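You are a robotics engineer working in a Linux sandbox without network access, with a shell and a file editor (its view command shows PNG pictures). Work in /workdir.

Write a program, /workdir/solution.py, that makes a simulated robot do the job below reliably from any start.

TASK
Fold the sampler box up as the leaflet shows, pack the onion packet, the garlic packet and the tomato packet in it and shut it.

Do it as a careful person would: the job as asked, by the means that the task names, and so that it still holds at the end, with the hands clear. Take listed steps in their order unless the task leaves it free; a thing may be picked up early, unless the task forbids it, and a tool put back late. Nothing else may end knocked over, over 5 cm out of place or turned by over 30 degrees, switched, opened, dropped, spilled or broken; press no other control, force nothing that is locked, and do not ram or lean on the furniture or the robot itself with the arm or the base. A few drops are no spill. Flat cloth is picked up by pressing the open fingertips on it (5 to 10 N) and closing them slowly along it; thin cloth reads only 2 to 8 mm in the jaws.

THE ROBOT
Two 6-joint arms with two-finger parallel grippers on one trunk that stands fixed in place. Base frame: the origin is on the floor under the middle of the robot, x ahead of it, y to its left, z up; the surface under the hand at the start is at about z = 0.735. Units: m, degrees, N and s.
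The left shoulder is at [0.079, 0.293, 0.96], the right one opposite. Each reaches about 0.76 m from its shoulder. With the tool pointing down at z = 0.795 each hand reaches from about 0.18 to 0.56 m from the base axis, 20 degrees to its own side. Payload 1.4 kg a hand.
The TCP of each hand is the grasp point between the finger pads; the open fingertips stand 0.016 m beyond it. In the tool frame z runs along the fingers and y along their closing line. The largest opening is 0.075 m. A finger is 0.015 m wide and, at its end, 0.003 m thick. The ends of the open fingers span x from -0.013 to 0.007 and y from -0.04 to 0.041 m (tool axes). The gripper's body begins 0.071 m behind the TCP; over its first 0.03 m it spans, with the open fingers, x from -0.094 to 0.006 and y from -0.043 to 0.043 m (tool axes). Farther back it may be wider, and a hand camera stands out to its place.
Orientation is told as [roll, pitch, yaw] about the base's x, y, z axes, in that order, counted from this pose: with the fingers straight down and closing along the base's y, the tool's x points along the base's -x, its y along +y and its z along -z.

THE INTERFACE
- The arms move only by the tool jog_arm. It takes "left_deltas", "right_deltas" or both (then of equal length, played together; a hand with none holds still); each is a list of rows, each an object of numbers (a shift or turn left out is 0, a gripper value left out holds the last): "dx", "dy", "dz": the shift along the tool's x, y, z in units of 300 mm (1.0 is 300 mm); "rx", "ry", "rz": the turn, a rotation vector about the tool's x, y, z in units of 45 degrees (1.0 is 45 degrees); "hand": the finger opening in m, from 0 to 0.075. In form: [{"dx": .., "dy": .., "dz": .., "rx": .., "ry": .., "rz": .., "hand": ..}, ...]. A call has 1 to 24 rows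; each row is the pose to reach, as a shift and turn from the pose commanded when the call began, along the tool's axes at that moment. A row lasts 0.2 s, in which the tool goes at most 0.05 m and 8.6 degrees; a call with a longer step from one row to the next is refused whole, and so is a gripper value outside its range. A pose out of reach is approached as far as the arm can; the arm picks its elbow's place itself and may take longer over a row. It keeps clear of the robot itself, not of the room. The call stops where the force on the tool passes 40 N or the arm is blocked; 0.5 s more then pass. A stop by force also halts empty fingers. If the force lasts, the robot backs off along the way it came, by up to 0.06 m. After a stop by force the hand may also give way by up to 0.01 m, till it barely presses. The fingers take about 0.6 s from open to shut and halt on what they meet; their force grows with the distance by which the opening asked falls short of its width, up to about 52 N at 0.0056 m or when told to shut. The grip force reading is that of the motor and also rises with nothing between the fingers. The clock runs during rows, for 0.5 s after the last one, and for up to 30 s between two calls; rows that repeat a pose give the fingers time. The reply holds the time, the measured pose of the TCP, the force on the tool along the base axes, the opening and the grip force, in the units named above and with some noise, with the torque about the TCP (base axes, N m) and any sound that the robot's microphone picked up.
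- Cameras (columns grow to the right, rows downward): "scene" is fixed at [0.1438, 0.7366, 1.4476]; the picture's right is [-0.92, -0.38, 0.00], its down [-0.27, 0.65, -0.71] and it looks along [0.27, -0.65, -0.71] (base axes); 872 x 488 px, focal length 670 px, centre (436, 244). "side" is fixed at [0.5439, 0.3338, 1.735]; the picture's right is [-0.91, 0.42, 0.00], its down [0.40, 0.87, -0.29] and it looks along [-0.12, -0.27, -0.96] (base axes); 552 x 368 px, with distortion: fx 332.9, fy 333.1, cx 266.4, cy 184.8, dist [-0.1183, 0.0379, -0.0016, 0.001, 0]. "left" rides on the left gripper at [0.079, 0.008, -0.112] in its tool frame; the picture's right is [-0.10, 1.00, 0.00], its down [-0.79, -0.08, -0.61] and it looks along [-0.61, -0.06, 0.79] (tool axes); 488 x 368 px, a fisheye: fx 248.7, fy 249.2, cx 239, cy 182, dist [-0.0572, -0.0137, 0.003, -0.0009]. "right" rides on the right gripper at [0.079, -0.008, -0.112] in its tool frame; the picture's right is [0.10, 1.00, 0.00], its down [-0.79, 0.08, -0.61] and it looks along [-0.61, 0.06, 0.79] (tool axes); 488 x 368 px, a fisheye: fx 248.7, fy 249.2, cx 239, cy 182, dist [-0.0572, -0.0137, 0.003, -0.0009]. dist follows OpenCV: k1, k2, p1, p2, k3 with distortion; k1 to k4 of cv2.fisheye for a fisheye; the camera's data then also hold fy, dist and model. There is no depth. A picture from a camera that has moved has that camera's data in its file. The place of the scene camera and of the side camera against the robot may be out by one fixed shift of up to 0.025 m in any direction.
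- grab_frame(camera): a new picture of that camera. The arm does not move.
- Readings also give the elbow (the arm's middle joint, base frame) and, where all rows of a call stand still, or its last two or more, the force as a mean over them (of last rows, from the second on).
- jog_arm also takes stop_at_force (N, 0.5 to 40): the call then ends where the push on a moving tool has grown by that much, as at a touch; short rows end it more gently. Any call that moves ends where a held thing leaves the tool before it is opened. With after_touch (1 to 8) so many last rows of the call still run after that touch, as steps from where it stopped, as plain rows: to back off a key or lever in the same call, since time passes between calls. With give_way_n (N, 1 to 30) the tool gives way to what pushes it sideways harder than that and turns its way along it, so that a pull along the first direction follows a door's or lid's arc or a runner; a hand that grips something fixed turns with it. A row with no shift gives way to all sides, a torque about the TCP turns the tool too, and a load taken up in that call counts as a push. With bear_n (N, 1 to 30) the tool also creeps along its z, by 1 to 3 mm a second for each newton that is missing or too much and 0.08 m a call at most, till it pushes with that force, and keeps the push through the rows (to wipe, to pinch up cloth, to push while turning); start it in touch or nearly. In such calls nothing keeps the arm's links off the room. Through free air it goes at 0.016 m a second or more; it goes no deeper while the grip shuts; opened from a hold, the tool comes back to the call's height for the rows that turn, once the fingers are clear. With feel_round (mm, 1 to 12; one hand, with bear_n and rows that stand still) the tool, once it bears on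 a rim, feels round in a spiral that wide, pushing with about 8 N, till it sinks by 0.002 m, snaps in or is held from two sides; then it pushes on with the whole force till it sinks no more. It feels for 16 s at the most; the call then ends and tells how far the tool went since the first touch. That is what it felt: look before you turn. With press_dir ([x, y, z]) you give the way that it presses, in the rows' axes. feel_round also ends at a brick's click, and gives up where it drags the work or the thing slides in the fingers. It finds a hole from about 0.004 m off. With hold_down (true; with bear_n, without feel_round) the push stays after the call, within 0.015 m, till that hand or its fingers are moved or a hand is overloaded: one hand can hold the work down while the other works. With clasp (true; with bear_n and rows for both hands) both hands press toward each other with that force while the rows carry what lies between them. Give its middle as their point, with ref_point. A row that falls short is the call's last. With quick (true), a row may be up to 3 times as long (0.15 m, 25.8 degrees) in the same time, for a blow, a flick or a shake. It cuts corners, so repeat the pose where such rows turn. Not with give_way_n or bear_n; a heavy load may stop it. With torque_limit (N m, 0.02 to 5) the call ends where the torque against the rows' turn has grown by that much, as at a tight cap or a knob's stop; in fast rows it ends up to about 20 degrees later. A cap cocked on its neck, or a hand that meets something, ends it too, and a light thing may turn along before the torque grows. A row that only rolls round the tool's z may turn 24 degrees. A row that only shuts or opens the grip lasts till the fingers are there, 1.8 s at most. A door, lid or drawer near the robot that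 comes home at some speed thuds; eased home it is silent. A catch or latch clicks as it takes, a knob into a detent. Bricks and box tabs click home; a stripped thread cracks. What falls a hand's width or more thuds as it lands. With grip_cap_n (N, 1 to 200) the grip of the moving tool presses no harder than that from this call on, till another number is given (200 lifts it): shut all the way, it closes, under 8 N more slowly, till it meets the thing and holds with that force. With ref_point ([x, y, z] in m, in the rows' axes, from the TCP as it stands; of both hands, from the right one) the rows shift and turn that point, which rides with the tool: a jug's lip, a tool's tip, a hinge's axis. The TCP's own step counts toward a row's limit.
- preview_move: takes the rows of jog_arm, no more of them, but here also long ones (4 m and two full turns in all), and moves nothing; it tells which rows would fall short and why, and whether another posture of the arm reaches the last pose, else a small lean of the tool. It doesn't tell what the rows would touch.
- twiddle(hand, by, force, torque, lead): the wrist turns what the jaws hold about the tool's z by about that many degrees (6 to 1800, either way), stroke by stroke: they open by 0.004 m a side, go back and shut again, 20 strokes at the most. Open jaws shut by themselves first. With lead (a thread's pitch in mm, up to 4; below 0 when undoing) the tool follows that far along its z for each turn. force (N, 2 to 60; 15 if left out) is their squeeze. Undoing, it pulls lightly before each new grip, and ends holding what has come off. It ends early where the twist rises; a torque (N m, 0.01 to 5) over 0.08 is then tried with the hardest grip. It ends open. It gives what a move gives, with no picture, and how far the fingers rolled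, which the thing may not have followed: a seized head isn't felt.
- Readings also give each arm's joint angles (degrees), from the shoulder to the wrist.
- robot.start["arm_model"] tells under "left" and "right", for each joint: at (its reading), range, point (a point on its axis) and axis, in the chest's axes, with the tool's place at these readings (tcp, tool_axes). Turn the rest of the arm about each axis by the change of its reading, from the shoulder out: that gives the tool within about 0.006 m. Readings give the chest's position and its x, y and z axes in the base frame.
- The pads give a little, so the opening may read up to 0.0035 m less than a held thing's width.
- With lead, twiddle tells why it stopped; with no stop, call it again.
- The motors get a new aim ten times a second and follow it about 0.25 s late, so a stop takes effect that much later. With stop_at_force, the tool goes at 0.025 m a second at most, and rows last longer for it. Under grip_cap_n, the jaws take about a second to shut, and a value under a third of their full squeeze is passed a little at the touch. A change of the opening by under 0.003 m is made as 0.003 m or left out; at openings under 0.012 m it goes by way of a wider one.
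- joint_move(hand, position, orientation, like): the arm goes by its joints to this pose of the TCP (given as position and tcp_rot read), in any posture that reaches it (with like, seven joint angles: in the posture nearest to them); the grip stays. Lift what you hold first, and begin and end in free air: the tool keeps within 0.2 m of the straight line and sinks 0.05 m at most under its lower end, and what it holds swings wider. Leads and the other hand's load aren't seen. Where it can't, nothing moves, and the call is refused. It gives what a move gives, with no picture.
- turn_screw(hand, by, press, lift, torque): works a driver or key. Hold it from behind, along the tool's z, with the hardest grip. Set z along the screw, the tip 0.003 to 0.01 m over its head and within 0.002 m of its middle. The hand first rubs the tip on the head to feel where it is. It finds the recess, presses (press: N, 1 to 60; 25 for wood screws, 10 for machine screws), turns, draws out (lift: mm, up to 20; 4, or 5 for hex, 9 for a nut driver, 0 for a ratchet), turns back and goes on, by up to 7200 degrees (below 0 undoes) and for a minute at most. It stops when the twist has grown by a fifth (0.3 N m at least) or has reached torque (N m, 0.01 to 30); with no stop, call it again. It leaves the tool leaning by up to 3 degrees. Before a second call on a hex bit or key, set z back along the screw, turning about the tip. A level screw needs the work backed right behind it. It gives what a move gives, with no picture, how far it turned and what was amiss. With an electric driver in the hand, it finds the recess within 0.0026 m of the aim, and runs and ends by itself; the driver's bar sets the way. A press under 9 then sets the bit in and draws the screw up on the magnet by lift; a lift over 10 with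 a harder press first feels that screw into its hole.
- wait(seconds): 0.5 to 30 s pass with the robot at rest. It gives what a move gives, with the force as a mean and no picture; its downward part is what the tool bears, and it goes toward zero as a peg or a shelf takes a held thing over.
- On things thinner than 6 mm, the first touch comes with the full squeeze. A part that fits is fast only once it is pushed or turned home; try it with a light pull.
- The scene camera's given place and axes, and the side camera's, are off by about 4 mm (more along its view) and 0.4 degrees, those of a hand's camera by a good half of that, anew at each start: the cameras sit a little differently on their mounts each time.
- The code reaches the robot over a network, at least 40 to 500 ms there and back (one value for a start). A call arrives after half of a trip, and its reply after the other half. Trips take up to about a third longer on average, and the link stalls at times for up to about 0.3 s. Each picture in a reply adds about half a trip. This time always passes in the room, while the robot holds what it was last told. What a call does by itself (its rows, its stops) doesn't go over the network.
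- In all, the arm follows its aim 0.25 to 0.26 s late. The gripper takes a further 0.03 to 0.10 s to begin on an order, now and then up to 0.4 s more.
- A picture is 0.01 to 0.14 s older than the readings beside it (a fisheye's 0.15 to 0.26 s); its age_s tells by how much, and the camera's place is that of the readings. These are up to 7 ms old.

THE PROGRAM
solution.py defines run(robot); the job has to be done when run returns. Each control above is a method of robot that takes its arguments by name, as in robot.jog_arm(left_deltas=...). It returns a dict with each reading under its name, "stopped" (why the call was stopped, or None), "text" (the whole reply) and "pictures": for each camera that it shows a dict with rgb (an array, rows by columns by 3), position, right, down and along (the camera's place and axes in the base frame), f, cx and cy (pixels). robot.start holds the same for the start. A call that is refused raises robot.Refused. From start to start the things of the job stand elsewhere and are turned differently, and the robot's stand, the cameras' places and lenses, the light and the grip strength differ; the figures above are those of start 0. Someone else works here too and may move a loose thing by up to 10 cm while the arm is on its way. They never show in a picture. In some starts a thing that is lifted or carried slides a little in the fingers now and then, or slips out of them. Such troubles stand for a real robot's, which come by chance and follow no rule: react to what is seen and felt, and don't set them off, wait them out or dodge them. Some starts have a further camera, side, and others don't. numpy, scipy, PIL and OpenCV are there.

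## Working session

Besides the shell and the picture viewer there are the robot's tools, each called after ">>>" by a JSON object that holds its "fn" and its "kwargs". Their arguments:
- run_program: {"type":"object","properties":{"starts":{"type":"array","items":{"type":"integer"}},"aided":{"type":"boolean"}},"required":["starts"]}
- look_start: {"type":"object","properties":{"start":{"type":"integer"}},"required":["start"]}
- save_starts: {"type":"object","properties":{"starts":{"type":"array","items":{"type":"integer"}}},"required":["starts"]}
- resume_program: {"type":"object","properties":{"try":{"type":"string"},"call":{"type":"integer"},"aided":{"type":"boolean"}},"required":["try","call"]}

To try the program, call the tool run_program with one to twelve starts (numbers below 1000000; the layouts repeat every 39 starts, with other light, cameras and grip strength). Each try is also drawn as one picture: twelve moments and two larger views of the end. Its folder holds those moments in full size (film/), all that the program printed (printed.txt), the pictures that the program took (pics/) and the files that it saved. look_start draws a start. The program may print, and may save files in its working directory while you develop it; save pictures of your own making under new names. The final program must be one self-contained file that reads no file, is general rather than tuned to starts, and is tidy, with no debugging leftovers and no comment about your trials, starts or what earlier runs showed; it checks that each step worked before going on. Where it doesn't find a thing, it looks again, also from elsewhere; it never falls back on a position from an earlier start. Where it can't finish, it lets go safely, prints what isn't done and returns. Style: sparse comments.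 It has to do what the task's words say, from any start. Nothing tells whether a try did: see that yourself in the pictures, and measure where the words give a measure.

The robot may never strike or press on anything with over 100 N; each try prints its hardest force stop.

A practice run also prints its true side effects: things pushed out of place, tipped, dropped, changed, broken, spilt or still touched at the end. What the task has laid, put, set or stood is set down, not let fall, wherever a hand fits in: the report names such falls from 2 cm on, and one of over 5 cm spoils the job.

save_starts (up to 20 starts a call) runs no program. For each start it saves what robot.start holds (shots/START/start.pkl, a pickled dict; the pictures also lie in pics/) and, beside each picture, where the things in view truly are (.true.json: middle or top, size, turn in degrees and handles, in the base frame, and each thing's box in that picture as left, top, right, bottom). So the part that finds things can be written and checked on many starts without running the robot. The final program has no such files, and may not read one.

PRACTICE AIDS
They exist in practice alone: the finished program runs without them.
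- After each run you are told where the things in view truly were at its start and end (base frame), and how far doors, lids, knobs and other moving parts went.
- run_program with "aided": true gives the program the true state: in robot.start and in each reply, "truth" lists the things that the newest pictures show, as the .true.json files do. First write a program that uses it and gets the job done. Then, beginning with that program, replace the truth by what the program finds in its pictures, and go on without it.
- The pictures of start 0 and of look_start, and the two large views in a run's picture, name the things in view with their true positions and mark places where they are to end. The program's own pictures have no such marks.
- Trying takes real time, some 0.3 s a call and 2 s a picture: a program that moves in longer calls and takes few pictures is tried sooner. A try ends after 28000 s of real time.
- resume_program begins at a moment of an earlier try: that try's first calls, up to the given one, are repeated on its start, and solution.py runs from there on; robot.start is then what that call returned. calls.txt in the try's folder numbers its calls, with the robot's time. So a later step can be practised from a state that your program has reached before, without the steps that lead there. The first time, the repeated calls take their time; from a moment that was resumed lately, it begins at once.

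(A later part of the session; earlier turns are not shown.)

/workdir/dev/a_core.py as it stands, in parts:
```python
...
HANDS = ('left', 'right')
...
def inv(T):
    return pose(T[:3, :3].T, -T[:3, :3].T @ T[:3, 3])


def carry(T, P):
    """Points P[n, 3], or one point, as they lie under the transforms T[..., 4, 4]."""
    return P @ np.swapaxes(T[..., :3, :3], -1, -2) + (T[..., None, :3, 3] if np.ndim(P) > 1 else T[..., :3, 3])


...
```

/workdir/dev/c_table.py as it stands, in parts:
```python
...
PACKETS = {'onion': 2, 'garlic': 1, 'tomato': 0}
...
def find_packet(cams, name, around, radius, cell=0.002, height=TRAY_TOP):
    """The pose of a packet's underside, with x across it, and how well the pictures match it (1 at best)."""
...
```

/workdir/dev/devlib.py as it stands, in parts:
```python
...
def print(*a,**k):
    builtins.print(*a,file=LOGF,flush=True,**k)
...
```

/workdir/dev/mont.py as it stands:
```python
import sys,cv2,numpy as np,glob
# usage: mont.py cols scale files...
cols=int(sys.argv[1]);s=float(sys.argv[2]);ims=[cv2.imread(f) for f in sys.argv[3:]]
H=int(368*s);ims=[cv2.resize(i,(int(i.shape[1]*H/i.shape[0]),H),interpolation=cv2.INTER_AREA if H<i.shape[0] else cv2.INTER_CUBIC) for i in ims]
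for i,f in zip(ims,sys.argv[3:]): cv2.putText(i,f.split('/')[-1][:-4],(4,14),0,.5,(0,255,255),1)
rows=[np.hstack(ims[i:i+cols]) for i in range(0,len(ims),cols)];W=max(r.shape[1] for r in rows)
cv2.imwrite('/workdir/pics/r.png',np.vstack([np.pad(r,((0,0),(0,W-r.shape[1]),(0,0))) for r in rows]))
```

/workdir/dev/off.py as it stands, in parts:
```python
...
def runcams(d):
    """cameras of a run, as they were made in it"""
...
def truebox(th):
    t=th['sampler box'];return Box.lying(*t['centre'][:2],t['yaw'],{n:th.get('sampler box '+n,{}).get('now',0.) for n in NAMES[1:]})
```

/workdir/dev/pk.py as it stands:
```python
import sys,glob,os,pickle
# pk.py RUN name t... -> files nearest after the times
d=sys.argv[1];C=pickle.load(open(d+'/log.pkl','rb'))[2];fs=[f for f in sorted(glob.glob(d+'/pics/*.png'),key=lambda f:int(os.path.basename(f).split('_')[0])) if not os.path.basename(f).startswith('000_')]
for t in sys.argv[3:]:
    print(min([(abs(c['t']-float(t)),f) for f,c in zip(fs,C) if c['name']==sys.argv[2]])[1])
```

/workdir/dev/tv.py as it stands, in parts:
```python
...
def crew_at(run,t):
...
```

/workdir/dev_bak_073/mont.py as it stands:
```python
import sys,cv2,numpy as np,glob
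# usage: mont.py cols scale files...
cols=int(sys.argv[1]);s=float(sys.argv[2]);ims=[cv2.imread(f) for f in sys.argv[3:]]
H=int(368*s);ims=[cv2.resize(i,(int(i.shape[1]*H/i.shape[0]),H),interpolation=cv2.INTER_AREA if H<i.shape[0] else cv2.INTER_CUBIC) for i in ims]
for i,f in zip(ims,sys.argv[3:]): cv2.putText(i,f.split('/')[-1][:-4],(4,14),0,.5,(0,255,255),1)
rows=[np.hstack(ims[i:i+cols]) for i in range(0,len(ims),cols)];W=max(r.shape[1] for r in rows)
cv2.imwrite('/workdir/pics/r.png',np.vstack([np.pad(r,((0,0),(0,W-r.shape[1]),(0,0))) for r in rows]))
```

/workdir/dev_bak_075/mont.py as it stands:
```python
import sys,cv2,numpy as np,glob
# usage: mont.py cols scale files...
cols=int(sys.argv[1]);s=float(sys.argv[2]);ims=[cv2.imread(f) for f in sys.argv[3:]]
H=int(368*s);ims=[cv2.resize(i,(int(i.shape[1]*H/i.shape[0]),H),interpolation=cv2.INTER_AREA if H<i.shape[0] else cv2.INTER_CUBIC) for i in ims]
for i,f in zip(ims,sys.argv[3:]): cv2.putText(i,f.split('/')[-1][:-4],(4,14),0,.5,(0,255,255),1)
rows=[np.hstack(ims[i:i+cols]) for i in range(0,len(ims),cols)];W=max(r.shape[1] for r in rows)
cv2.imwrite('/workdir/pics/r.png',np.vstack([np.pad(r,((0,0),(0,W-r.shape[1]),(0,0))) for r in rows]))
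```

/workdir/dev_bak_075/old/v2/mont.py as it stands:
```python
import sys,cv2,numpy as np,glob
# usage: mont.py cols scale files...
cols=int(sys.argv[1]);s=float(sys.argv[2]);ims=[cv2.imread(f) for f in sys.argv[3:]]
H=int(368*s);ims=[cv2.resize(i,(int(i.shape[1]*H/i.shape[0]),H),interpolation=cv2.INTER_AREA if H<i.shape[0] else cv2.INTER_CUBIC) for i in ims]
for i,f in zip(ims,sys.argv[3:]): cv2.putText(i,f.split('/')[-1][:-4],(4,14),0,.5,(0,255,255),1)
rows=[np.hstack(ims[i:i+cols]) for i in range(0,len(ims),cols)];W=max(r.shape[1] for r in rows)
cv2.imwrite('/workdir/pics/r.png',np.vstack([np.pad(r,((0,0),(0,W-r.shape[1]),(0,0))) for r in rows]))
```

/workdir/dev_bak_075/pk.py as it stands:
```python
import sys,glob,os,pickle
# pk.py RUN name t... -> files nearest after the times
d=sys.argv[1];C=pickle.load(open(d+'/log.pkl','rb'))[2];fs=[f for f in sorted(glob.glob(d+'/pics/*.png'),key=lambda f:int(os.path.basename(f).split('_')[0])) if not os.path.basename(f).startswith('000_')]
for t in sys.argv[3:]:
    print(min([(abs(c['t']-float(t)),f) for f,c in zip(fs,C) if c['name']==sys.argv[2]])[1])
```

>>> {"fn": "resume_program", "kwargs": {"try": "088_start10", "call": 1128, "aided": true}}

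```text
start 10: the program ran to its end; ended at 1757 s after 26 calls; force stops 0; side effects: none; picture: runs/091_start10/film.png
truly, at the start (base frame, m): sampler box middle [0.534, 0.25, 0.736], turned 38.0 degrees; onion packet middle [0.376, -0.172, 0.751], turned 27.0 degrees; sampler box inside top [0.533, 0.251, 0.738], turned 38.0 degrees; garlic packet middle [0.452, -0.127, 0.751], turned 30.0 degrees; tomato packet middle [0.528, -0.083, 0.751], turned 33.0 degrees; sampler box left back ear middle [0.383, 0.248, 0.736], turned to 0.0 degrees (shut 90.0, open 0.0); sampler box left lid wing middle [0.335, 0.325, 0.736], turned to 0.0 degrees (shut 90.0, open 0.0); sampler box left side middle [0.44, 0.175, 0.736], turned to 0.0 degrees (shut 90.0, open 0.0); sampler box back wall middle [0.477, 0.323, 0.736], turned to -0.0 degrees (shut 90.0, open 0.0); sampler box lid middle [0.422, 0.391, 0.736], turned to -0.0 degrees (shut 90.0, open 0.0); sampler box left front ear middle [0.499, 0.101, 0.736], turned to -0.0 degrees (shut 90.0, open 0.0); sampler box lid flap middle [0.371, 0.456, 0.736], turned to 0.0 degrees (shut 90.0, open 0.0); sampler box front wall middle [0.592, 0.177, 0.736], turned to -0.0 degrees (shut 90.0, open 0.0); sampler box wall top middle [0.609, 0.156, 0.736], turned to -0.0 degrees (shut 90.0, open 0.0); sampler box right back ear middle [0.571, 0.397, 0.736], turned to 0.0 degrees (shut 90.0, open 0.0); sampler box right lid wing middle [0.506, 0.462, 0.736], turned to 0.0 degrees (shut 90.0, open 0.0)
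truly, at the end (base frame, m): sampler box middle [0.347, 0.086, 0.736], turned -18.0 degrees; onion packet middle [0.308, 0.114, 0.748], turned 164.0 degrees; sampler box inside top [0.347, 0.088, 0.738], turned -18.0 degrees; garlic packet middle [0.407, 0.072, 0.748], turned 163.0 degrees; tomato packet middle [0.357, 0.093, 0.748], turned 164.0 degrees; sampler box lid middle [0.349, 0.093, 0.78], turned to 95.4 degrees (shut 90.0, open 0.0); sampler box left back ear middle [0.3, 0.17, 0.759], turned to 89.5 degrees (shut 90.0, open 0.0); sampler box back wall middle [0.368, 0.153, 0.76], turned to 87.5 degrees (shut 90.0, open 0.0); sampler box wall top middle [0.327, 0.023, 0.784], turned to 89.3 degrees (shut 90.0, open 0.0); sampler box left lid wing middle [0.26, 0.119, 0.762], turned to 88.5 degrees (shut 90.0, open 0.0); sampler box left side middle [0.255, 0.115, 0.76], turned to 91.1 degrees (shut 90.0, open 0.0); sampler box left front ear middle [0.263, 0.043, 0.759], turned to 89.6 degrees (shut 90.0, open 0.0); sampler box right back ear middle [0.433, 0.128, 0.76], turned to 89.4 degrees (shut 90.0, open 0.0); sampler box front wall middle [0.326, 0.02, 0.76], turned to 89.4 degrees (shut 90.0, open 0.0); sampler box inner wall middle [0.328, 0.027, 0.761], turned to 89.9 degrees (shut 90.0, open 0.0); sampler box lid flap middle [0.329, 0.031, 0.758], turned to 84.2 degrees (shut 90.0, open 0.0)
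truly, parts that move: sampler box left back ear turns from 90 (shut) to 0 (open) degrees: 0 at the start, -20.1 to 160 on the way, 89.5 at the end; sampler box left lid wing turns from 90 (shut) to 0 (open) degrees: 0 at the start, 0 to 155.7 on the way, 88.5 at the end; sampler box left side turns from 90 (shut) to 0 (open) degrees: 0 at the start, 0 to 145.3 on the way, 91.1 at the end; sampler box back wall turns from 90 (shut) to 0 (open) degrees: -0 at the start, -2.4 to 90.6 on the way, 87.5 at the end; sampler box lid turns from 90 (shut) to 0 (open) degrees: -0 at the start, -0.8 to 95.4 on the way, 95.4 at the end; sampler box left front ear turns from 90 (shut) to 0 (open) degrees: -0 at the start, -19.8 to 125.1 on the way, 89.6 at the end; sampler box lid flap turns from 90 (shut) to 0 (open) degrees: 0 at the start, 0 to 113.2 on the way, 84.2 at the end; sampler box front wall turns from 90 (shut) to 0 (open) degrees: -0 at the start, -0.2 to 90.9 on the way, 89.4 at the end
```

```bash
cd /workdir/runs; cat 090*/log.txt 091*/log.txt | cut -c1-160
```

```text
mark r t 2984.3
> lid left z 0,-34,-94 x -100,0,0 hold 3,-79,31 err -15,6,0 t 2990.1 cpu 0.4
   jaw 75.0/75.0 g0 e 0,0,1 F 0,0,3 x 0 lag 7 
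   jaw 75.0/75.0 g0 e -3,-2,3 F 0,0,6 x 0 lag 12 RB90 B91 L45
   jaw 75.0/75.0 g0 e -4,-2,3 F -5,2,5 x 0 lag 14 RB90 B90 L58 LW87
   jaw 66.3/66.0 g0 e -3,0,0 F -1,1,-1 x 0,0 lag 8 RB90 B90 L59 LW87 aid e -1,3,2 box 13,-6,0 0
   jaw 66.3/66.0 g1 e -2,-1,-1 F -1,4,-3 x 0,0 lag 15 RB90 B90 L63 LW87 P108 aid e 2,3,6 box 13,-4,0 0
   jaw 63.6/64.0 g0 e -2,3,-4 F -6,6,5 x -2,-3 lag 9 B86 L84 LW87 P114 aid e 2,3,5 box 14,-5,0 0
   jaw 75.0/75.0 g0 e -2,4,-6 F -4,2,8 x 0,0 lag 30 B88 L95 LW88 P84 aid e -2,1,-4 box 14,-8,0 0
   jaw 75.0/75.0 g0 e -1,1,-1 F 6,-1,-1 x 0,0 lag 5 B88 L95 LW88 P84 aid e -2,1,-4 box 14,-8,0 0
  = B87/88 L89/95 P69/84 | off: LW98/88 | 396,121,18 err -11,1,-1 tilt 0 cpu 6.2
LS90 RS90? LB90 RB89 LF90 RF90? F89? T88 I91 B88 L95 LW88 RW91 P84
mark r t 1708.8
> lid left z 23,-33,-91 x -97,-8,-21 hold 2,-79,30 err 9,12,0 t 1716.3 cpu 0.3
   jaw 75.0/75.0 g0 e -1,0,0 F 1,0,2 x 0 lag 11 
   jaw 75.0/75.0 g0 e -2,-3,2 F -6,-3,5 x 0 lag 12 LB90 B91 L44
   jaw 75.0/75.0 g0 e -2,-5,0 F 5,2,0 x 0 lag 7 LB90 B91 L60
   jaw 66.2/66.0 g1 e -2,-2,-3 F 5,3,0 x 0,0 lag 3 B91 L62 RW88 aid e 0,1,0 box -3,-6,0 0
   jaw 66.2/66.0 g1 e -2,-3,-4 F 5,5,-1 x 0,0 lag 10 B89 L66 RW88? P106 aid e 0,2,4 box -1,-5,0 0
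   jaw 63.6/64.0 g1 e -3,0,-3 F 3,6,4 x 0,0 lag 16 RB89 B86 L82 RW88? P105 aid e 1,2,5 box -2,-6,0 0
   jaw 75.0/75.0 g0 e -6,3,-5 F 4,2,6 x 0,0 lag 22 RB89 B88 L95 RW88? P84 aid e 0,-2,0 box -3,-4,0 0
   jaw 75.0/75.0 g0 e 2,2,-1 F 0,-1,-4 x 0,0 lag 12 RB89 B88 L95 RW88 P84 aid e 0,-2,0 box -3,-4,0 0
  = B89/88 L88/95 P73/84 | off:  | 347,86,-18 err 5,3,1 tilt 0 cpu 6.1
LS91 RS90? LB90 RB89 LF90 RF90? F89 T89 I90 B88 L95 LW88 RW88? P84
```

```bash
cd /workdir/dev; awk '/^mark 6/{f=1} f' ../runs/088_start37/log.txt | cut -c1-190 | head -70; cat c_table.py
```

```text
mark 6 t 1555.4
  seen onion 129,-228,5 true 139,-211,5 63 0
> floor right z -13,47,-87 x -7,-88,-46 hold None err 9,1,0 t 1585.3 cpu 0.6
  =  | off:  | 399,69,1 err 11,-1,0 tilt 0 cpu 0.7
  seen onion -59,14,1 true -59,12,2 -180 0
  seen garlic 173,-140,5 true 176,-132,5 66 0
! stopped in row 4 (right hand): the held thing left the tool LS89? RS90 LB88? RB92 LF90? RF90 F89 T90 I89 B40? L5 LW90 RW90 P65 t 1623.2
  =  | off:  | 399,69,1 err 10,1,0 tilt 0 cpu 0.7
  seen garlic 172,-146,5 true 177,-129,5 64 0
! stopped in row 4 (right hand): the held thing left the tool LS89? RS90 LB88? RB92 LF90? RF90 F89 T90 I89 B40? L5 LW90 RW90 P65 t 1657.7
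  =  | off:  | 399,69,1 err 10,2,0 tilt 0 cpu 0.7
  seen garlic 178,-140,5 true 180,-125,5 62 0
! stopped in row 4 (right hand): the held thing left the tool LS89? RS90 LB88? RB92 LF90? RF90 F89 T90 I89 B40? L5 LW90 RW90 P65 t 1691.8
  =  | off:  | 399,69,1 err 10,1,0 tilt 0 cpu 0.7
  seen garlic 180,-140,5 true 184,-123,5 68 0
> floor right z 13,47,-87 x 7,-88,-46 hold None err 9,-4,0 t 1731.9 cpu 0.3
  =  | off:  | 400,69,1 err 9,-1,0 tilt 0 cpu 0.7
  seen garlic 67,10,1 true 60,11,2 -180 0
  seen tomato 207,-63,5 true 210,-52,5 69 0
> left side left z 2,0,-100 x 0,100,0 hold None err 12,0,0 t 1768.4 cpu 0.4
  =  | off:  | 448,211,-16 err 9,4,0 tilt 0 cpu 0.6
  slid 9 450,215,-18 -> 457,215,-16
> floor left z 0,64,-77 x 0,-77,-64 hold None err 15,11,0 t 1815.5 cpu 0.5
  =  | off:  | 448,211,-16 err 12,7,-1 tilt 0 cpu 0.7
! the tomato packet is not to be seen LS91 RS90? LB88 RB92 LF90? RF90? F89 T90 I89 B39 L5 LW90 RW90 P65 t 1873.4
! the tomato packet is not to be seen LS91 RS90? LB88 RB92 LF90? RF90? F89 T90 I89 B39 L5 LW90 RW90 P65 t 1918.4
Traceback (most recent call last):
  File "solution.py", line 2145, in run
    try: main(robot)
         ~~~~^^^^^^^
  File "solution.py", line 2223, in main
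    chain(Job(robot))
    ~~~~~^^^^^^^^^^^^
  File "solution.py", line 2219, in chain
    if amiss: raise amiss
              ^^^^^^^^^^^
  File "solution.py", line 2090, in carry_out
    return step()
  File "solution.py", line 2064, in pack
    self.track(name)
    ~~~~~~~~~~^^^^^^
  File "solution.py", line 1780, in track
    packet = self.packets[name] = self.seek(name)
                                  ~~~~~~~~~^^^^^^
  File "solution.py", line 2212, in seek
    r=_seek(crew,n)
  File "solution.py", line 1776, in seek
    raise Trouble('the %s packet is not to be seen' % name)
<run_path>.Trouble: the tomato packet is not to be seen



# ---------------------------------------------------------------- the table and the packets

PACKETS = {'onion': 2, 'garlic': 1, 'tomato': 0}
TRAY_TOP = TABLE + 0.006


def packet_print(name, yaw, cell, flipped):
    """What a packet shows from above in red, green and blue: its label and some of its rings, and nothing round them."""
    n = int(0.056 / cell)
    x, y = np.tensordot(rot(EZ, -yaw)[:2, :2], np.mgrid[-n:n + 1, -n:n + 1] * cell * 1000, 1)
    rings = [(0, 11, -29)] if flipped else [(0, -11.4, 2.5), (0, 11.8, -6.6), (1, -13.2, -19.5)]
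    parts = [(ink, np.hypot(x - a, y - b) - 11.2) for ink, a, b in rings]
    parts.append((PACKETS[name], np.maximum(np.abs(x) - 21, np.abs(y - 24) - 10 + flipped)))
    inks = np.zeros(x.shape + (3,), np.float32)
    for ink, beyond in parts:
        inks[..., ink] += np.clip(0.5 - beyond / 4, 0, 1)
    return (1.6 * inks - 0.6 * ((np.abs(x) < 27) & (np.abs(y) < 44))[..., None]).astype(np.float32) / inks.sum()


def find_packet(cams, name, around, radius, cell=0.002, height=TRAY_TOP):
    """The pose of a packet's underside, with x across it, and how well the pictures match it (1 at best)."""
    n = int((radius + 0.056) / cell)
    grid = np.mgrid[-n:n + 1, -n:n + 1, 0:1].reshape(3, 2 * n + 1, -1).transpose(1, 2, 0) * cell + [*around[:2], height + 0.014]
    views = [cam.sample(grid, cam.inks()) for cam in cams]
    seen = np.maximum(sum(valid * 1.0 for valid, _ in views), 1)
    inks = (sum(inks * valid[..., None] for valid, inks in views) / seen[..., None]).astype(np.float32)

    def match(yaw, flipped):
        _, score, _, (j, i) = cv2.minMaxLoc(cv2.matchTemplate(inks, packet_print(name, yaw, cell, flipped), cv2.TM_CCORR))
        return score * (0.8 if flipped else 1), yaw, flipped, i + int(0.056 / cell), j + int(0.056 / cell)
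    _, yaw, flipped, _, _ = max(match(yaw, flipped) for yaw in range(-180, 180, 12) for flipped in (0, 1))
    score, yaw, _, i, j = max(match(yaw + turn, flipped) for turn in range(-8, 9, 2))
    return pose(rot(EZ, yaw), (*grid[i, j, :2], height)), score


def straddle(packet, others):
    """The shift across a packet and the opening at which neither finger comes down on another packet."""
    outline = np.mgrid[-26:27:4, -44:45:4, 0:1].reshape(3, -1).T / 1000
    P = np.vstack([carry(inv(packet) @ T, outline) for T in others] + [[EX, -EX]])
    beside = P[np.abs(P[:, 1]) < 0.02, 0]
    right, left = (np.clip((x[x > 0].min() - 0.03) / 2, 0.001, 0.0105) for x in (beside, -beside))
    return packet[:3, 0] * (right - left) / 2, 0.052 + right + left


def covering(T, V):
    """The cells of the plan that a convex outline V covers under a transform."""
    cells = np.zeros(Plan.X.shape, np.uint8)
    return cv2.fillConvexPoly(cells, np.int32(Plan.cells(carry(T, V))[:, ::-1] * 16), 1, shift=4) > 0


def tray_under(packets):
    return np.any([covering(T, SQUARE * mm(60, 68, 0)) for T in packets], 0)


def map_table(cams, box, packets):
    """Lines that most views agree on give the table's near edge and the foot of what stands at its back."""
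    slopes = []
    for cam in cams:
        valid, light = cam.sample(Plan.POINTS, cam.layers()[1])
        slope = np.abs([cv2.Sobel(light, -1, 0, 1), cv2.Sobel(light, -1, 1, 0)]) / 8
        slopes.append(np.ma.array(np.minimum(slope, 0.06), mask=[cv2.erode(np.uint8(valid), None) == 0] * 2))
    across, along = np.ma.median(np.ma.array(slopes), 0).filled(0.06)
    tray = tray_under(packets)
    known = cv2.dilate(np.uint8(tray | np.any([covering(box.frames[n], PANELS[n].V) for n in NAMES], 0)), np.ones((9, 9))) > 0
    line = np.ma.array(cv2.GaussianBlur(across, (1, 5), 1), mask=known)
    line = np.min([np.ma.median(line[:, (Plan.Y[0] > a) & (Plan.Y[0] < b)], 1).filled(1) for a, b in ((-0.3, 0.1), (0.1, 0.45), (0.47, 0.64))], 0)
    xs = Plan.X[:, 0]
    edge = max([0.13, *xs[(line > 0.012) & (xs < 0.42)]]) - 0.004
    busy = (cv2.GaussianBlur(np.hypot(across, along), (0, 0), 2) > 0.022) & ~known & (Plan.X > 0.52) & (np.abs(Plan.Y - 0.16) < 0.46)
    _, labels, stats, _ = cv2.connectedComponentsWithStats(np.uint8(busy))
    return Table(edge, tray, np.maximum.accumulate(busy & (stats[labels, cv2.CC_STAT_AREA] > 250), 0))


class Table:
    """What else stands on the table: distances from anything at all, and from anything tall."""

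    def __init__(self, edge, tray, tall):
        self.edge, self.tray, self.tall, self.taken = edge, tray, tall, tall
        self.add(tray)

    def add(self, cells):
        self.taken = self.taken | cells
        self.room, self.headroom = (cv2.distanceTransform(np.uint8(~m), cv2.DIST_L2, 5) * Plan.CELL for m in (self.taken, self.tall))

    @staticmethod
    def at(grid, P):
        i, j = np.moveaxis(np.clip(Plan.cells(P).round().astype(int), 0, np.array(grid.shape) - 1), -1, 0)
        return grid[i, j]

    def hindrance(self, T, spheres, jaw):
        """inf for strokes T[n, k] in which a finger would miss the table or meet a thing on it, or the arm would."""
        tips = carry(T, TIP + np.multiply.outer(jaw, [EY / 2, -EY / 2]))
        bad = (tips[..., 2] < TABLE + 0.008) & (tips[..., 0] < self.edge + 0.015)
        bad |= (tips[..., 2] < TABLE + 0.035) & (self.at(self.room, tips) < 0.012)
        body = spheres[..., 9:19, :]
        height = body[..., 2] - body[..., 3] - TABLE
        low = (height < 0.012) | ((height < 0.04) & (self.at(self.room, body) < body[..., 3] + 0.005))
        return np.where(bad.any((1, 2)) | low.any((1, 2)) | (self.overhead(spheres).min(1) < 0), np.inf, 0)

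    def overhead(self, spheres):
        return (self.at(self.headroom, spheres) - spheres[..., 3] + 0.15 * (spheres[..., 2] - TABLE) - 0.01).min(-1)

    def clearance(self, box, places):
        """How much room the box would have at each of the places."""
        G, home = planar(places), box.home
        rim, floor = carry(G, home.cloud()[::3]), carry(G, PANELS['floor'].V)
        return np.minimum(np.minimum(self.at(self.room, rim), rim[..., 0] - 0.12).min(-1), floor[..., 0].min(-1) - self.edge + 0.03)
```

```bash
cd /workdir/dev; python3 - <<'E'
import pickle,numpy as np
from scipy.spatial.transform import Rotation as R
s,LOG,C,M=pickle.load(open('../runs/088_start37/log.pkl','rb'))
I=lambda v:','.join(str(int(round(x))) for x in v);TT={}
for e in LOG:
    r=e['r'];T={t['name']:t for t in r.get('truth',[])};TT.update(T)
    if 1612<r['t']<1625 or 1775<r['t']<1840:
        b=TT['sampler box'];Rb=R.from_euler('z',b['yaw'],degrees=True).as_matrix();o=[]
        for n in ('onion','garlic','tomato'):
            p=TT[n+' packet'];o.append('%s %s y%d t%d%s'%(n[0],I((np.array(p['centre'])-[*b['centre'][:2],.735])@Rb*1e3),p['yaw']-b['yaw'],p['tilt'],'?'*(n+' packet' not in T)))
        h='right' if r['t']<1700 else 'left';a=e['arms'][h]
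        print(r['t'],*o,'|',I((a['tool'][:3,3]-[*b['centre'][:2],.735])@Rb*1e3),'j%.1f g%.0f'%(r[h+'_opening']*1e3,r[h+'_grip_force']),'e',I((a['tool']-a['goal'])[:3,3]@Rb*1e3),str(r.get('stopped'))[:30])
E
python3 mont.py 3 1.0 $(python3 pk.py ../runs/088_start37 left 1808 1815 1836 1842) $(python3 pk.py ../runs/088_start37 right 1618 1652)
```

```text
1612.9 o -59,12,13 y-180 t0 g 176,-132,16 y66 t0 t 211,-52,16 y69 t0 | 177,-141,111 j74.8 g0 e 0,-2,2 None
1614.9 o -59,12,13 y-180 t0 g 176,-132,16 y66 t0 t 211,-52,16 y69 t0 | 173,-137,64 j74.8 g0 e -1,0,1 None
1616.5 o -59,12,13 y-180 t0 g 176,-132,16 y66 t0 t 211,-52,16 y69 t0 | 175,-137,29 j74.8 g0 e 1,0,1 None
1619.8 o -59,12,13 y-180 t0 g 177,-130,16 y65 t0 t 211,-52,16 y69 t0 | 175,-137,29 j49.7 g10 e 1,0,0 None
1620.9 o -59,12,13 y-180 t0 g 177,-130,16 y65 t0 t 211,-52,16 y69 t0 | 176,-137,29 j49.7 g11 e 1,0,0 None
1623.2 o -59,12,13 y-180 t0 g 177,-129,16 y64 t0 t 211,-52,16 y69 t0 | 174,-139,78 j24.0 g0 e 0,-2,-50 stopped in row 4 (right hand):
1775.9 o -20,14,17 y-178 t3 g 59,11,20 y-180 t3 t 209,-52,16 y69 t0 | -85,2,45 j2.4 g22 e 2,3,11 None
1777.5 o -20,14,17 y-178 t3 g 60,11,21 y-180 t3 t 209,-52,16 y69 t0 | -85,2,45 j2.4 g22 e 1,3,11 None
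1783.0 o -20,15,18 y182 t3 g 59,12,22 y180 t3 t 211,-133,16 y87 t0 | -88,5,41 j2.4 g22 e 6,-3,7 None
1783.8 o -20,15,17 y182 t3 g 59,12,22 y180 t3 t 211,-133,16 y87 t0 | -88,5,41 j2.4 g22 e 6,-3,7 None
1786.6 o -20,15,13 y181 t0 g 60,10,13 y179 t0 t 209,-138,16 y86 t0 | -90,8,70 j40.5 g0 e 4,0,1 None
1787.9 o -20,15,13 y181 t0 g 60,10,13 y179 t0 t 209,-138,16 y86 t0 | -91,8,105 j40.5 g0 e 3,0,1 None
1792.7 o -20,15,13 y181 t0 g 60,10,13 y179 t0 t 209,-138,16 y86 t0 | -39,1,238 j75.1 g0 e 1,-1,0 None
1798.2 o -20,15,13 y181 t0 g 60,10,13 y179 t0 t 209,-138,16 y86 t0 | 208,-145,108 j75.1 g0 e -1,1,3 None
1800.1 o -20,15,13 y181 t0 g 60,10,13 y179 t0 t 209,-138,16 y86 t0 | 220,-138,63 j75.1 g0 e -1,-1,2 None
1801.7 o -20,15,13 y181 t0 g 60,10,13 y179 t0 t 209,-138,16 y86 t0 | 227,-139,35 j75.1 g0 e 5,-2,9 None
1805.0 o -20,15,13 y181 t0 g 60,10,13 y179 t0 t 209,-143,16 y86 t0 | 228,-139,34 j51.6 g12 e 6,-2,8 None
1806.1 o -20,15,13 y181 t0 g 60,10,13 y179 t0 t 209,-143,16 y86 t0 | 228,-139,34 j51.6 g11 e 7,-2,8 None
1808.4 o -20,15,13 y181 t0 g 60,10,13 y179 t0 t 199,-140,96 y86 t3 | 219,-137,116 j51.6 g12 e -2,0,-10 None
1814.4 o -20,15,13 y181 t0 g 60,10,13 y179 t0 t 3,-10,110 y176 t3 | 13,-4,123 j51.6 g12 e 5,-8,-3 None
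1815.5 o -20,15,13 y181 t0 g 60,10,13 y179 t0 t -2,-4,110 y179 t1 | 7,2,123 j51.6 g12 e -1,-1,-3 None
1817.6 o -20,15,13 y181 t0 g 60,10,13 y179 t0 t 0,5,67 y180 t2 | 11,10,80 j51.6 g12 e -1,-2,0 None
1819.1 o -20,15,13 y181 t0 g 60,10,13 y179 t0 t 0,7,35 y180 t1 | 11,13,48 j51.6 g12 e 0,1,0 None
1820.5 o -20,18,13 y181 t0 g 60,10,13 y179 t0 t 1,12,33 y180 t0 | 12,16,46 j51.6 g12 e 1,4,14 None
1823.6 o -21,20,13 y181 t0 g 63,10,13 y180 t0 t 14,13,24 y180 t41 | 11,17,81 j55.6 g0 e 0,5,0 None
1824.8 o -21,20,13 y181 t0 g 63,10,13 y180 t0 t 14,13,24 y180 t41 | 13,17,119 j55.6 g0 e 2,5,2 None
1829.6 o -21,20,13 y181 t0 g 63,10,13 y180 t0 t 14,13,24 y180 t41 | -30,10,236 j74.5 g0 e 0,-1,-2 None
1835.2 o -21,20,13 y181 t0 g 63,10,13 y180 t0 t 14,13,24 y180 t41 | -10,12,172 j74.5 g0 e 0,-1,1 None
1837.2 o -21,20,13 y181 t0 g 63,10,13 y180 t0 t 14,13,24 y180 t41 | -10,9,171 j74.5 g0 e 1,1,0 None
```

View /workdir/pics/r.png

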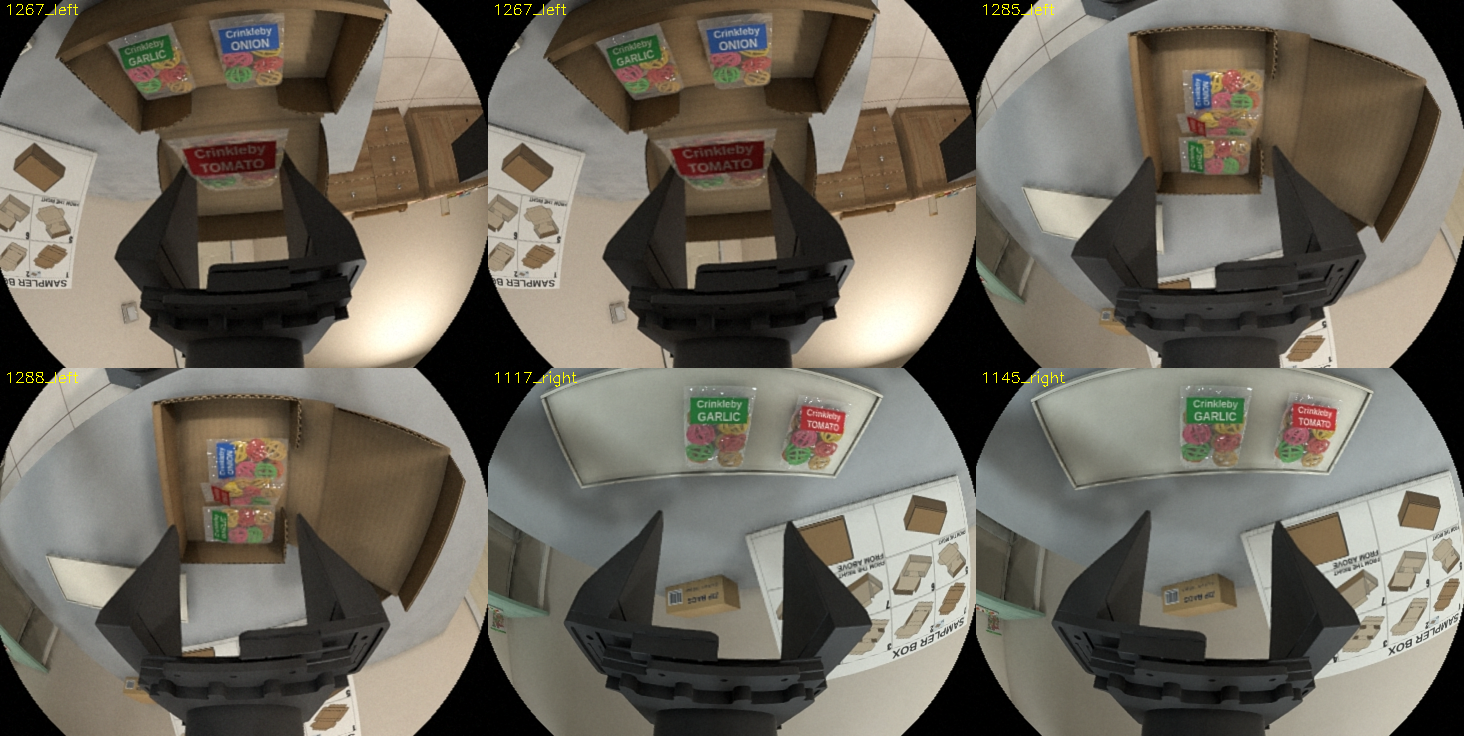

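```bash
cd /workdir/dev; python3 - <<'E'
import pickle,numpy as np
from scipy.spatial.transform import Rotation as R
s,LOG,C,M=pickle.load(open('../runs/088_start37/log.pkl','rb'))
I=lambda v:','.join(str(int(round(x))) for x in v);TT={}
for e in LOG:
    r=e['r'];T={t['name']:t for t in r.get('truth',[])};TT.update(T)
    if 1760<r['t']<1778 or 1722<r['t']<1728:
        b=TT['sampler box'];Rb=R.from_euler('z',b['yaw'],degrees=True).as_matrix();o=[]
        for n in ('onion','garlic','tomato'):
            p=TT[n+' packet'];o.append('%s %s y%d t%d%s'%(n[0],I((np.array(p['centre'])-[*b['centre'][:2],.735])@Rb*1e3),p['yaw']-b['yaw'],p['tilt'],'?'*(n+' packet' not in T)))
        h='right' if r['t']<1750 else 'left';a=e['arms'][h]
        print(r['t'],I(np.array(b['centre'])*1e3),*o,'|',I((a['tool'][:3,3]-[*b['centre'][:2],.735])@Rb*1e3),'j%.1f g%.0f'%(r[h+'_opening']*1e3,r[h+'_grip_force']),'e',I((a['tool']-a['goal'])[:3,3]@Rb*1e3),str(r.get('stopped'))[:30])
for e in LOG:
    r=e['r']
    if 1616<r['t']<1617: print(np.round(e['arms']['right']['tool'][:3,:3],2), TT['packet tray'], TT['garlic packet'])
E
grep -c "held thing left" ../runs/088_start*/log.txt; for s in 3 7 9 10 21 22 23 28 39; do awk '/^mark 6/{f=1} /^mark 7/{f=0} f' ../runs/088_start$s/log.txt | grep '^!' | cut -c1-70 | sed "s/^/$s /"; done
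```

```text
1723.1 399,69,736 o -59,12,13 y-180 t0 g 185,-122,16 y67 t0 t 211,-52,16 y69 t0 | 183,-129,27 j51.6 g8 e 0,2,-1 None
1725.4 399,69,736 o -59,12,13 y-180 t0 g 183,-122,108 y67 t1 t 211,-52,16 y69 t0 | 183,-129,121 j51.6 g8 e 0,1,-8 None
1762.0 400,69,736 o -60,13,13 y-180 t0 g 60,11,13 y-180 t0 t 210,-52,16 y69 t0 | -97,263,241 j74.8 g0 e -1,0,1 None
1768.4 400,69,736 o -60,13,13 y-180 t0 g 60,11,13 y-180 t0 t 210,-52,16 y69 t0 | -89,-1,118 j44.0 g0 e -1,0,-1 None
1770.6 400,69,736 o -60,13,13 y-180 t0 g 60,11,13 y-180 t0 t 210,-52,16 y69 t0 | -86,-1,73 j44.0 g0 e -1,-1,-1 None
1772.2 400,69,736 o -60,13,13 y-180 t0 g 60,11,13 y-180 t0 t 210,-52,16 y69 t0 | -86,2,45 j43.7 g0 e 0,3,11 None
1775.9 401,69,741 o -20,14,17 y-178 t3 g 59,11,20 y-180 t3 t 209,-52,16 y69 t0 | -85,2,45 j2.4 g22 e 2,3,11 None
1777.5 401,69,741 o -20,14,17 y-178 t3 g 60,11,21 y-180 t3 t 209,-52,16 y69 t0 | -85,2,45 j2.4 g22 e 1,3,11 None
[[-0.76  0.44  0.48]
 [ 0.45  0.89 -0.1 ]
 [-0.47  0.14 -0.87]] {'name': 'packet tray', 'centre': [0.577, -0.059, 0.74], 'size': [0.13, 0.29, 0.01], 'yaw': -23.0, 'tilt': 0, 'foot_top_z': [0.735, 0.745]} {'name': 'garlic packet', 'centre': [0.511, 0.203, 0.748], 'size': [0.052, 0.088, 0.02], 'yaw': 164.0, 'tilt': 0, 'foot_top_z': [0.738, 0.758]}
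../runs/088_start10/log.txt:4
../runs/088_start18/log.txt:0
../runs/088_start21/log.txt:1
../runs/088_start22/log.txt:1
../runs/088_start23/log.txt:3
../runs/088_start27/log.txt:1
../runs/088_start28/log.txt:2
../runs/088_start3/log.txt:4
../runs/088_start37/log.txt:3
../runs/088_start39/log.txt:7
../runs/088_start7/log.txt:2
../runs/088_start9/log.txt:2
9 ! the left hand missed the garlic packet LS89 RS90 LB90 RB90 LF90? RF9
9 ! the left hand missed the garlic packet LS89 RS90 LB90 RB90 LF90? RF9
```

```bash
cd /workdir/dev; cat tv.py; cat t41.py; cat dry.py | head -80
```

```text
from off import *
import zlib
def crew_at(run,t):
    d='/workdir/runs/'+run;st,LOG,C,M=pickle.load(open(d+'/log.pkl','rb'))
    e=min(LOG,key=lambda e:abs(e['r']['t']-t))
    marks=[(float(l.split()[3]),l.split()[1]) for l in open(d+'/log.txt') if l.startswith('mark')]
    tag=([m for m in marks if m[0]<=t+.01] or marks[:1])[-1][1]
    g={};exec(open(d+'/state_%s.py'%tag).read(),g);S=g['STATE']
    class R: start=dict(st,pictures={'scene':0})
    c=Job(R);c.rig.take(e['r'])
    for h,a in c.arms.items():
        a.offset,a.seat=np.array(S[h][0]),np.array(S[h][1]);x=e['arms'][h];a.q_cmd,a.q_goal,a.jaw=x['qc'],x['qg'],x.get('jaw',a.opening);a.cmd=a.fk(a.q_cmd)
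    m=[m for m in M if m['t']<=t+.01][-1];c.box=Box.lying(*m['place'],m['got']);c.packets={k:np.array(v) for k,v in S['packets'].items()}
    c.table=Table(S['edge'],np.unpackbits(np.frombuffer(zlib.decompress(S['low']),np.uint8)).reshape(260,400)>0,np.arange(260)[:,None]>=np.array(S['tall'])[None])
    return c,LOG
if __name__=='__main__':
  np.set_printoptions(precision=3)
  for run,t in (('064_start4',816.4),('064_start14',833.4)):
    c,LOG=crew_at(run,t)
    for h,a in c.arms.items(): print(h,np.degrees(a.q_goal).round(),a.goal[:3,3],a.goal[:3,2],'room',c.room_for(h,a.goal,.075),'spare',posture(a,a.goal)[1].round(1),np.degrees(posture(a,a.goal)[0]).round(),'up',posture(a,shifted(a.goal,.09*EZ))[1].round(1))
    print('apart',apart(*[limb(a,a.goal,.075)[1] for a in c.arms.values()]))
from tv import *
I=lambda v:','.join(str(int(round(x))) for x in v)
def dbg(c,task):
    print('strokes',len(task.strokes),'holds',task.strokes and task.holds and len(task.holds.poses),'now',task.cost(c,c.box.place),'edge',c.table.edge,'clear',c.table.clearance(c.box,c.box.place[None]))
    n=0
    for place in stations(c,[task],2.4):
        route=route_to(c.table,c.box,place)
        print(I(place*[1e3,1e3,1]),round(task.cost(c,place),2),route is not None and [round(slide_task(c.box,route[:k]).cost(c,c.box.place),2) for k in (9,7,5,3)]);n+=1
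        if n>5: break
if __name__=='__main__':
    c,L=crew_at('088_start18',425);print({k:round(v) for k,v in c.box.angles.items()});dbg(c,ear_task(c.box,'left back ear',170))
    c,L=crew_at('088_start27',1105);print({k:round(v) for k,v in c.box.angles.items()});dbg(c,roll_task(c.box))
from lays import *
I=lambda v:','.join(str(int(round(x))) for x in v)
SH=lambda n:''.join(w[0] for w in n.split()).upper()
_init=Task.__init__
def _i2(s,touch,*a,**k): _init(s,touch,*a,**k);s.touch=touch
Task.__init__=_i2
class Fake:
    def __init__(s,i): s.start=start(i%39)
class Dry(Job):
    def recover(s): print('!',sys.exc_info()[1],end=' ')
    def holds_packet(s,h): return False
    done=False
    def measure(s,spans):
        if s.done: s.box=s.box.bent({'back wall':88,'lid':92})
    def seek(s,n): return s.packets[n]
    def take(s,n,t): return None
    def mind_packets(s): pass
    def travel(s,**k): pass
    def perform(s,task):
        o=task.options(s,s.box.place,4)
        if not o: print('X',SH(task.name),end=' ');raise Trouble('none')
        c,hand,i,hold=o[0];n=task.name;a=s.box.angles;legs=task.strokes[i];slide=task.touch in (['left side','right side'],['floor','front wall','back wall','lid'])
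        if slide: print('~' if len(task.touch)==2 else 'drag',end='');return hand
        c>.85 and print('%s%s%.1f'%(SH(n),hand[0],c),end=' ')
        top=max(w.box.angles.get(n,0) for l in legs for w in l)
        if 'ear' in n: ch={n:.62*(top-12)}
        elif n in('left side','right side') or 'wing' in n: ch={n:25 if a[n]<4 else 52 if a[n]<40 else 72 if a[n]<60 else 88}
        elif n=='lid flap': ch={n:30 if a[n]<4 else 60}
        elif task.touch==['inner wall','wall top','front wall']: 
            if max(w.box.angles['front wall'] for l in legs for w in l)>80: s.rig.clicks=1;ch={'front wall':89}
            else: ch={'wall top':20 if a['wall top']<4 else 62}
        elif task.touch==FRONT+['floor']: ch={'front wall':89}
        elif task.touch==['inner wall','wall top']: ch={'front wall':40,'wall top':35}
        elif 'wing' in task.touch[-1]: ch={}
        elif n=='lid': ch={'back wall':43}
        elif n=='xx': pass
        else: ch={}
        if task.touch==['left lid wing','right lid wing']: ch={'back wall':25}
        s.box=s.box.bent(ch);s.done=task.touch==['lid','lid flap','back wall'];return hand
    def slide(s,t):
        r=Job.slide(s,t)
        if r: print('(%s)'%I(s.box.place*[100,100,1]),end=' ')
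        return r
if __name__=='__main__':
  D=layouts()
  for k in map(int,sys.argv[1:]):
    j=Dry(Fake(k));j.rig.rest=lambda s:0;j.box,j.packets,j.table=D[k];box=j.box;t0=time.time()
    print('#',k,I(box.place*[100,100,1]),'edge %.2f:'%j.table.edge,end=' ')
    try:
        for f in j.steps()[1:]: f()
    except Trouble as e: print('FAIL',e,end=' ')
    print('%.0fs'%(time.time()-t0),flush=True)
```

```bash
cd /workdir/dev; cat off.py; cat > t45.py <<'E'
from tv import *
np.set_printoptions(precision=3)
c,L=crew_at('088_start37',1836)
d='/workdir/runs/088_start37'
import inspect
print([k for k in dir() if 'cam' in k.lower()])
E
python3 t45.py
```

```text
import sys,os,glob,json,pickle,time
sys.path.insert(0,'/workdir')
for _f in sorted(glob.glob('/workdir/dev/[a-g]_*.py')): exec(compile(open(_f).read(),_f,'exec'))
from rect import truth
np.set_printoptions(precision=1,suppress=True,linewidth=180)
def start(i): return pickle.load(open(f'/workdir/shots/{i}/start.pkl','rb'))
def draw(cam,box,s=1.5):
    im=cv2.resize(cam.rgb,None,fx=s,fy=s);e=Edges(cam,box);o,st,cl=e.search(1.5)
    for u,f,x in zip(e.u,e.free,st): cv2.circle(im,tuple(((u+.5)*s).astype(int)),1,((0,255,0) if f else (0,200,255)) if x>.5 else (255,0,0),-1)
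    return im
def sheet(ims,cols,name='/workdir/pics/r.png'):
    H=min(i.shape[0] for i in ims);ims=[cv2.resize(i,(i.shape[1]*H//i.shape[0],H),interpolation=cv2.INTER_AREA) for i in ims]
    rows=[np.hstack(ims[i:i+cols]) for i in range(0,len(ims),cols)];W=max(r.shape[1] for r in rows)
    cv2.imwrite(name,np.vstack([np.pad(r,((0,0),(0,W-r.shape[1]),(0,0))) for r in rows])[...,::-1])
def loadpic(f):
    d=json.load(open(f[:-4]+'.json'));d['rgb']=cv2.imread(f)[...,::-1].copy();return d
def runcams(d):
    """cameras of a run, as they were made in it"""
    st,LOG,CAMS=pickle.load(open(d+'/log.pkl','rb'))[:3];fs=[f for f in sorted(glob.glob(d+'/pics/*.png'),key=lambda f:int(os.path.basename(f).split('_')[0])) if not os.path.basename(f).startswith('000_')]
    arms={h:Arm(h,st) for h in HANDS};out=[]
    for f,c in zip(fs,CAMS):
        e=[e for e in LOG if e['r']['t']<=c['t']][-1]
        for a in arms.values(): a.read(e['r'])
        cam=Camera(loadpic(f),arms.get(c['name']));cam.links=c['links'];cam.info=c;cam.file=f;out.append(cam)
    return arms,out
def truebox(th):
    t=th['sampler box'];return Box.lying(*t['centre'][:2],t['yaw'],{n:th.get('sampler box '+n,{}).get('now',0.) for n in NAMES[1:]})
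['Camera', 'runcams']
```

```bash
cd /workdir/dev; cat > t45.py <<'E'
from tv import *
np.set_printoptions(precision=3)
arms,cams=runcams('/workdir/runs/088_start37')
for cam in cams:
    if 1830<cam.info['t']<1875 and cam.info['name'] in HANDS:
        cam.T=cam.info['T'];b=truebox(cam.info['truth'])
        o=[]
        for n in PACKETS:
            T,s=find_packet([cam],n,b.T[:3,3],0.16);o+=[n,(carry(inv(b.T),T[:3,3])*1e3).round()[:2],round(s,2)]
        print(cam.info['t'],cam.info['name'],*o)
E
python3 t45.py
```

```text
1835.2 left onion [-10.  22.] 0.71 garlic [75. 13.] 0.75 tomato [60. 32.] 0.32
1837.2 left onion [-10.  20.] 0.71 garlic [76.  9.] 0.76 tomato [60. 30.] 0.32
1841.0 right onion [ 67. -16.] 0.22 garlic [ 66. -14.] 0.3 tomato [ 67. -16.] 0.22
1844.2 right onion [-19.   1.] 0.61 garlic [-33.  22.] 0.21 tomato [2. 1.] 0.34
1848.3 left onion [-9. 23.] 0.69 garlic [80. 12.] 0.71 tomato [34. 20.] 0.29
1851.5 left onion [-9. 23.] 0.7 garlic [73. 13.] 0.48 tomato [-17.  45.] 0.28
1855.1 left onion [-12.  21.] 0.71 garlic [76. 11.] 0.72 tomato [30. 19.] 0.33
1857.1 left onion [-12.  21.] 0.7 garlic [76. 11.] 0.74 tomato [30. 19.] 0.34
1861.5 right onion [-110. -198.] 0.0 garlic [-110. -198.] 0.0 tomato [-110. -198.] 0.0
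1864.8 right onion [-10.  -3.] 0.46 garlic [73. -6.] 0.72 tomato [ 25. -28.] 0.38
1870.0 left onion [-9. 23.] 0.71 garlic [79. 14.] 0.68 tomato [-21.  44.] 0.29
1873.4 left onion [-12.  21.] 0.71 garlic [75. 13.] 0.74 tomato [30. 17.] 0.29
```

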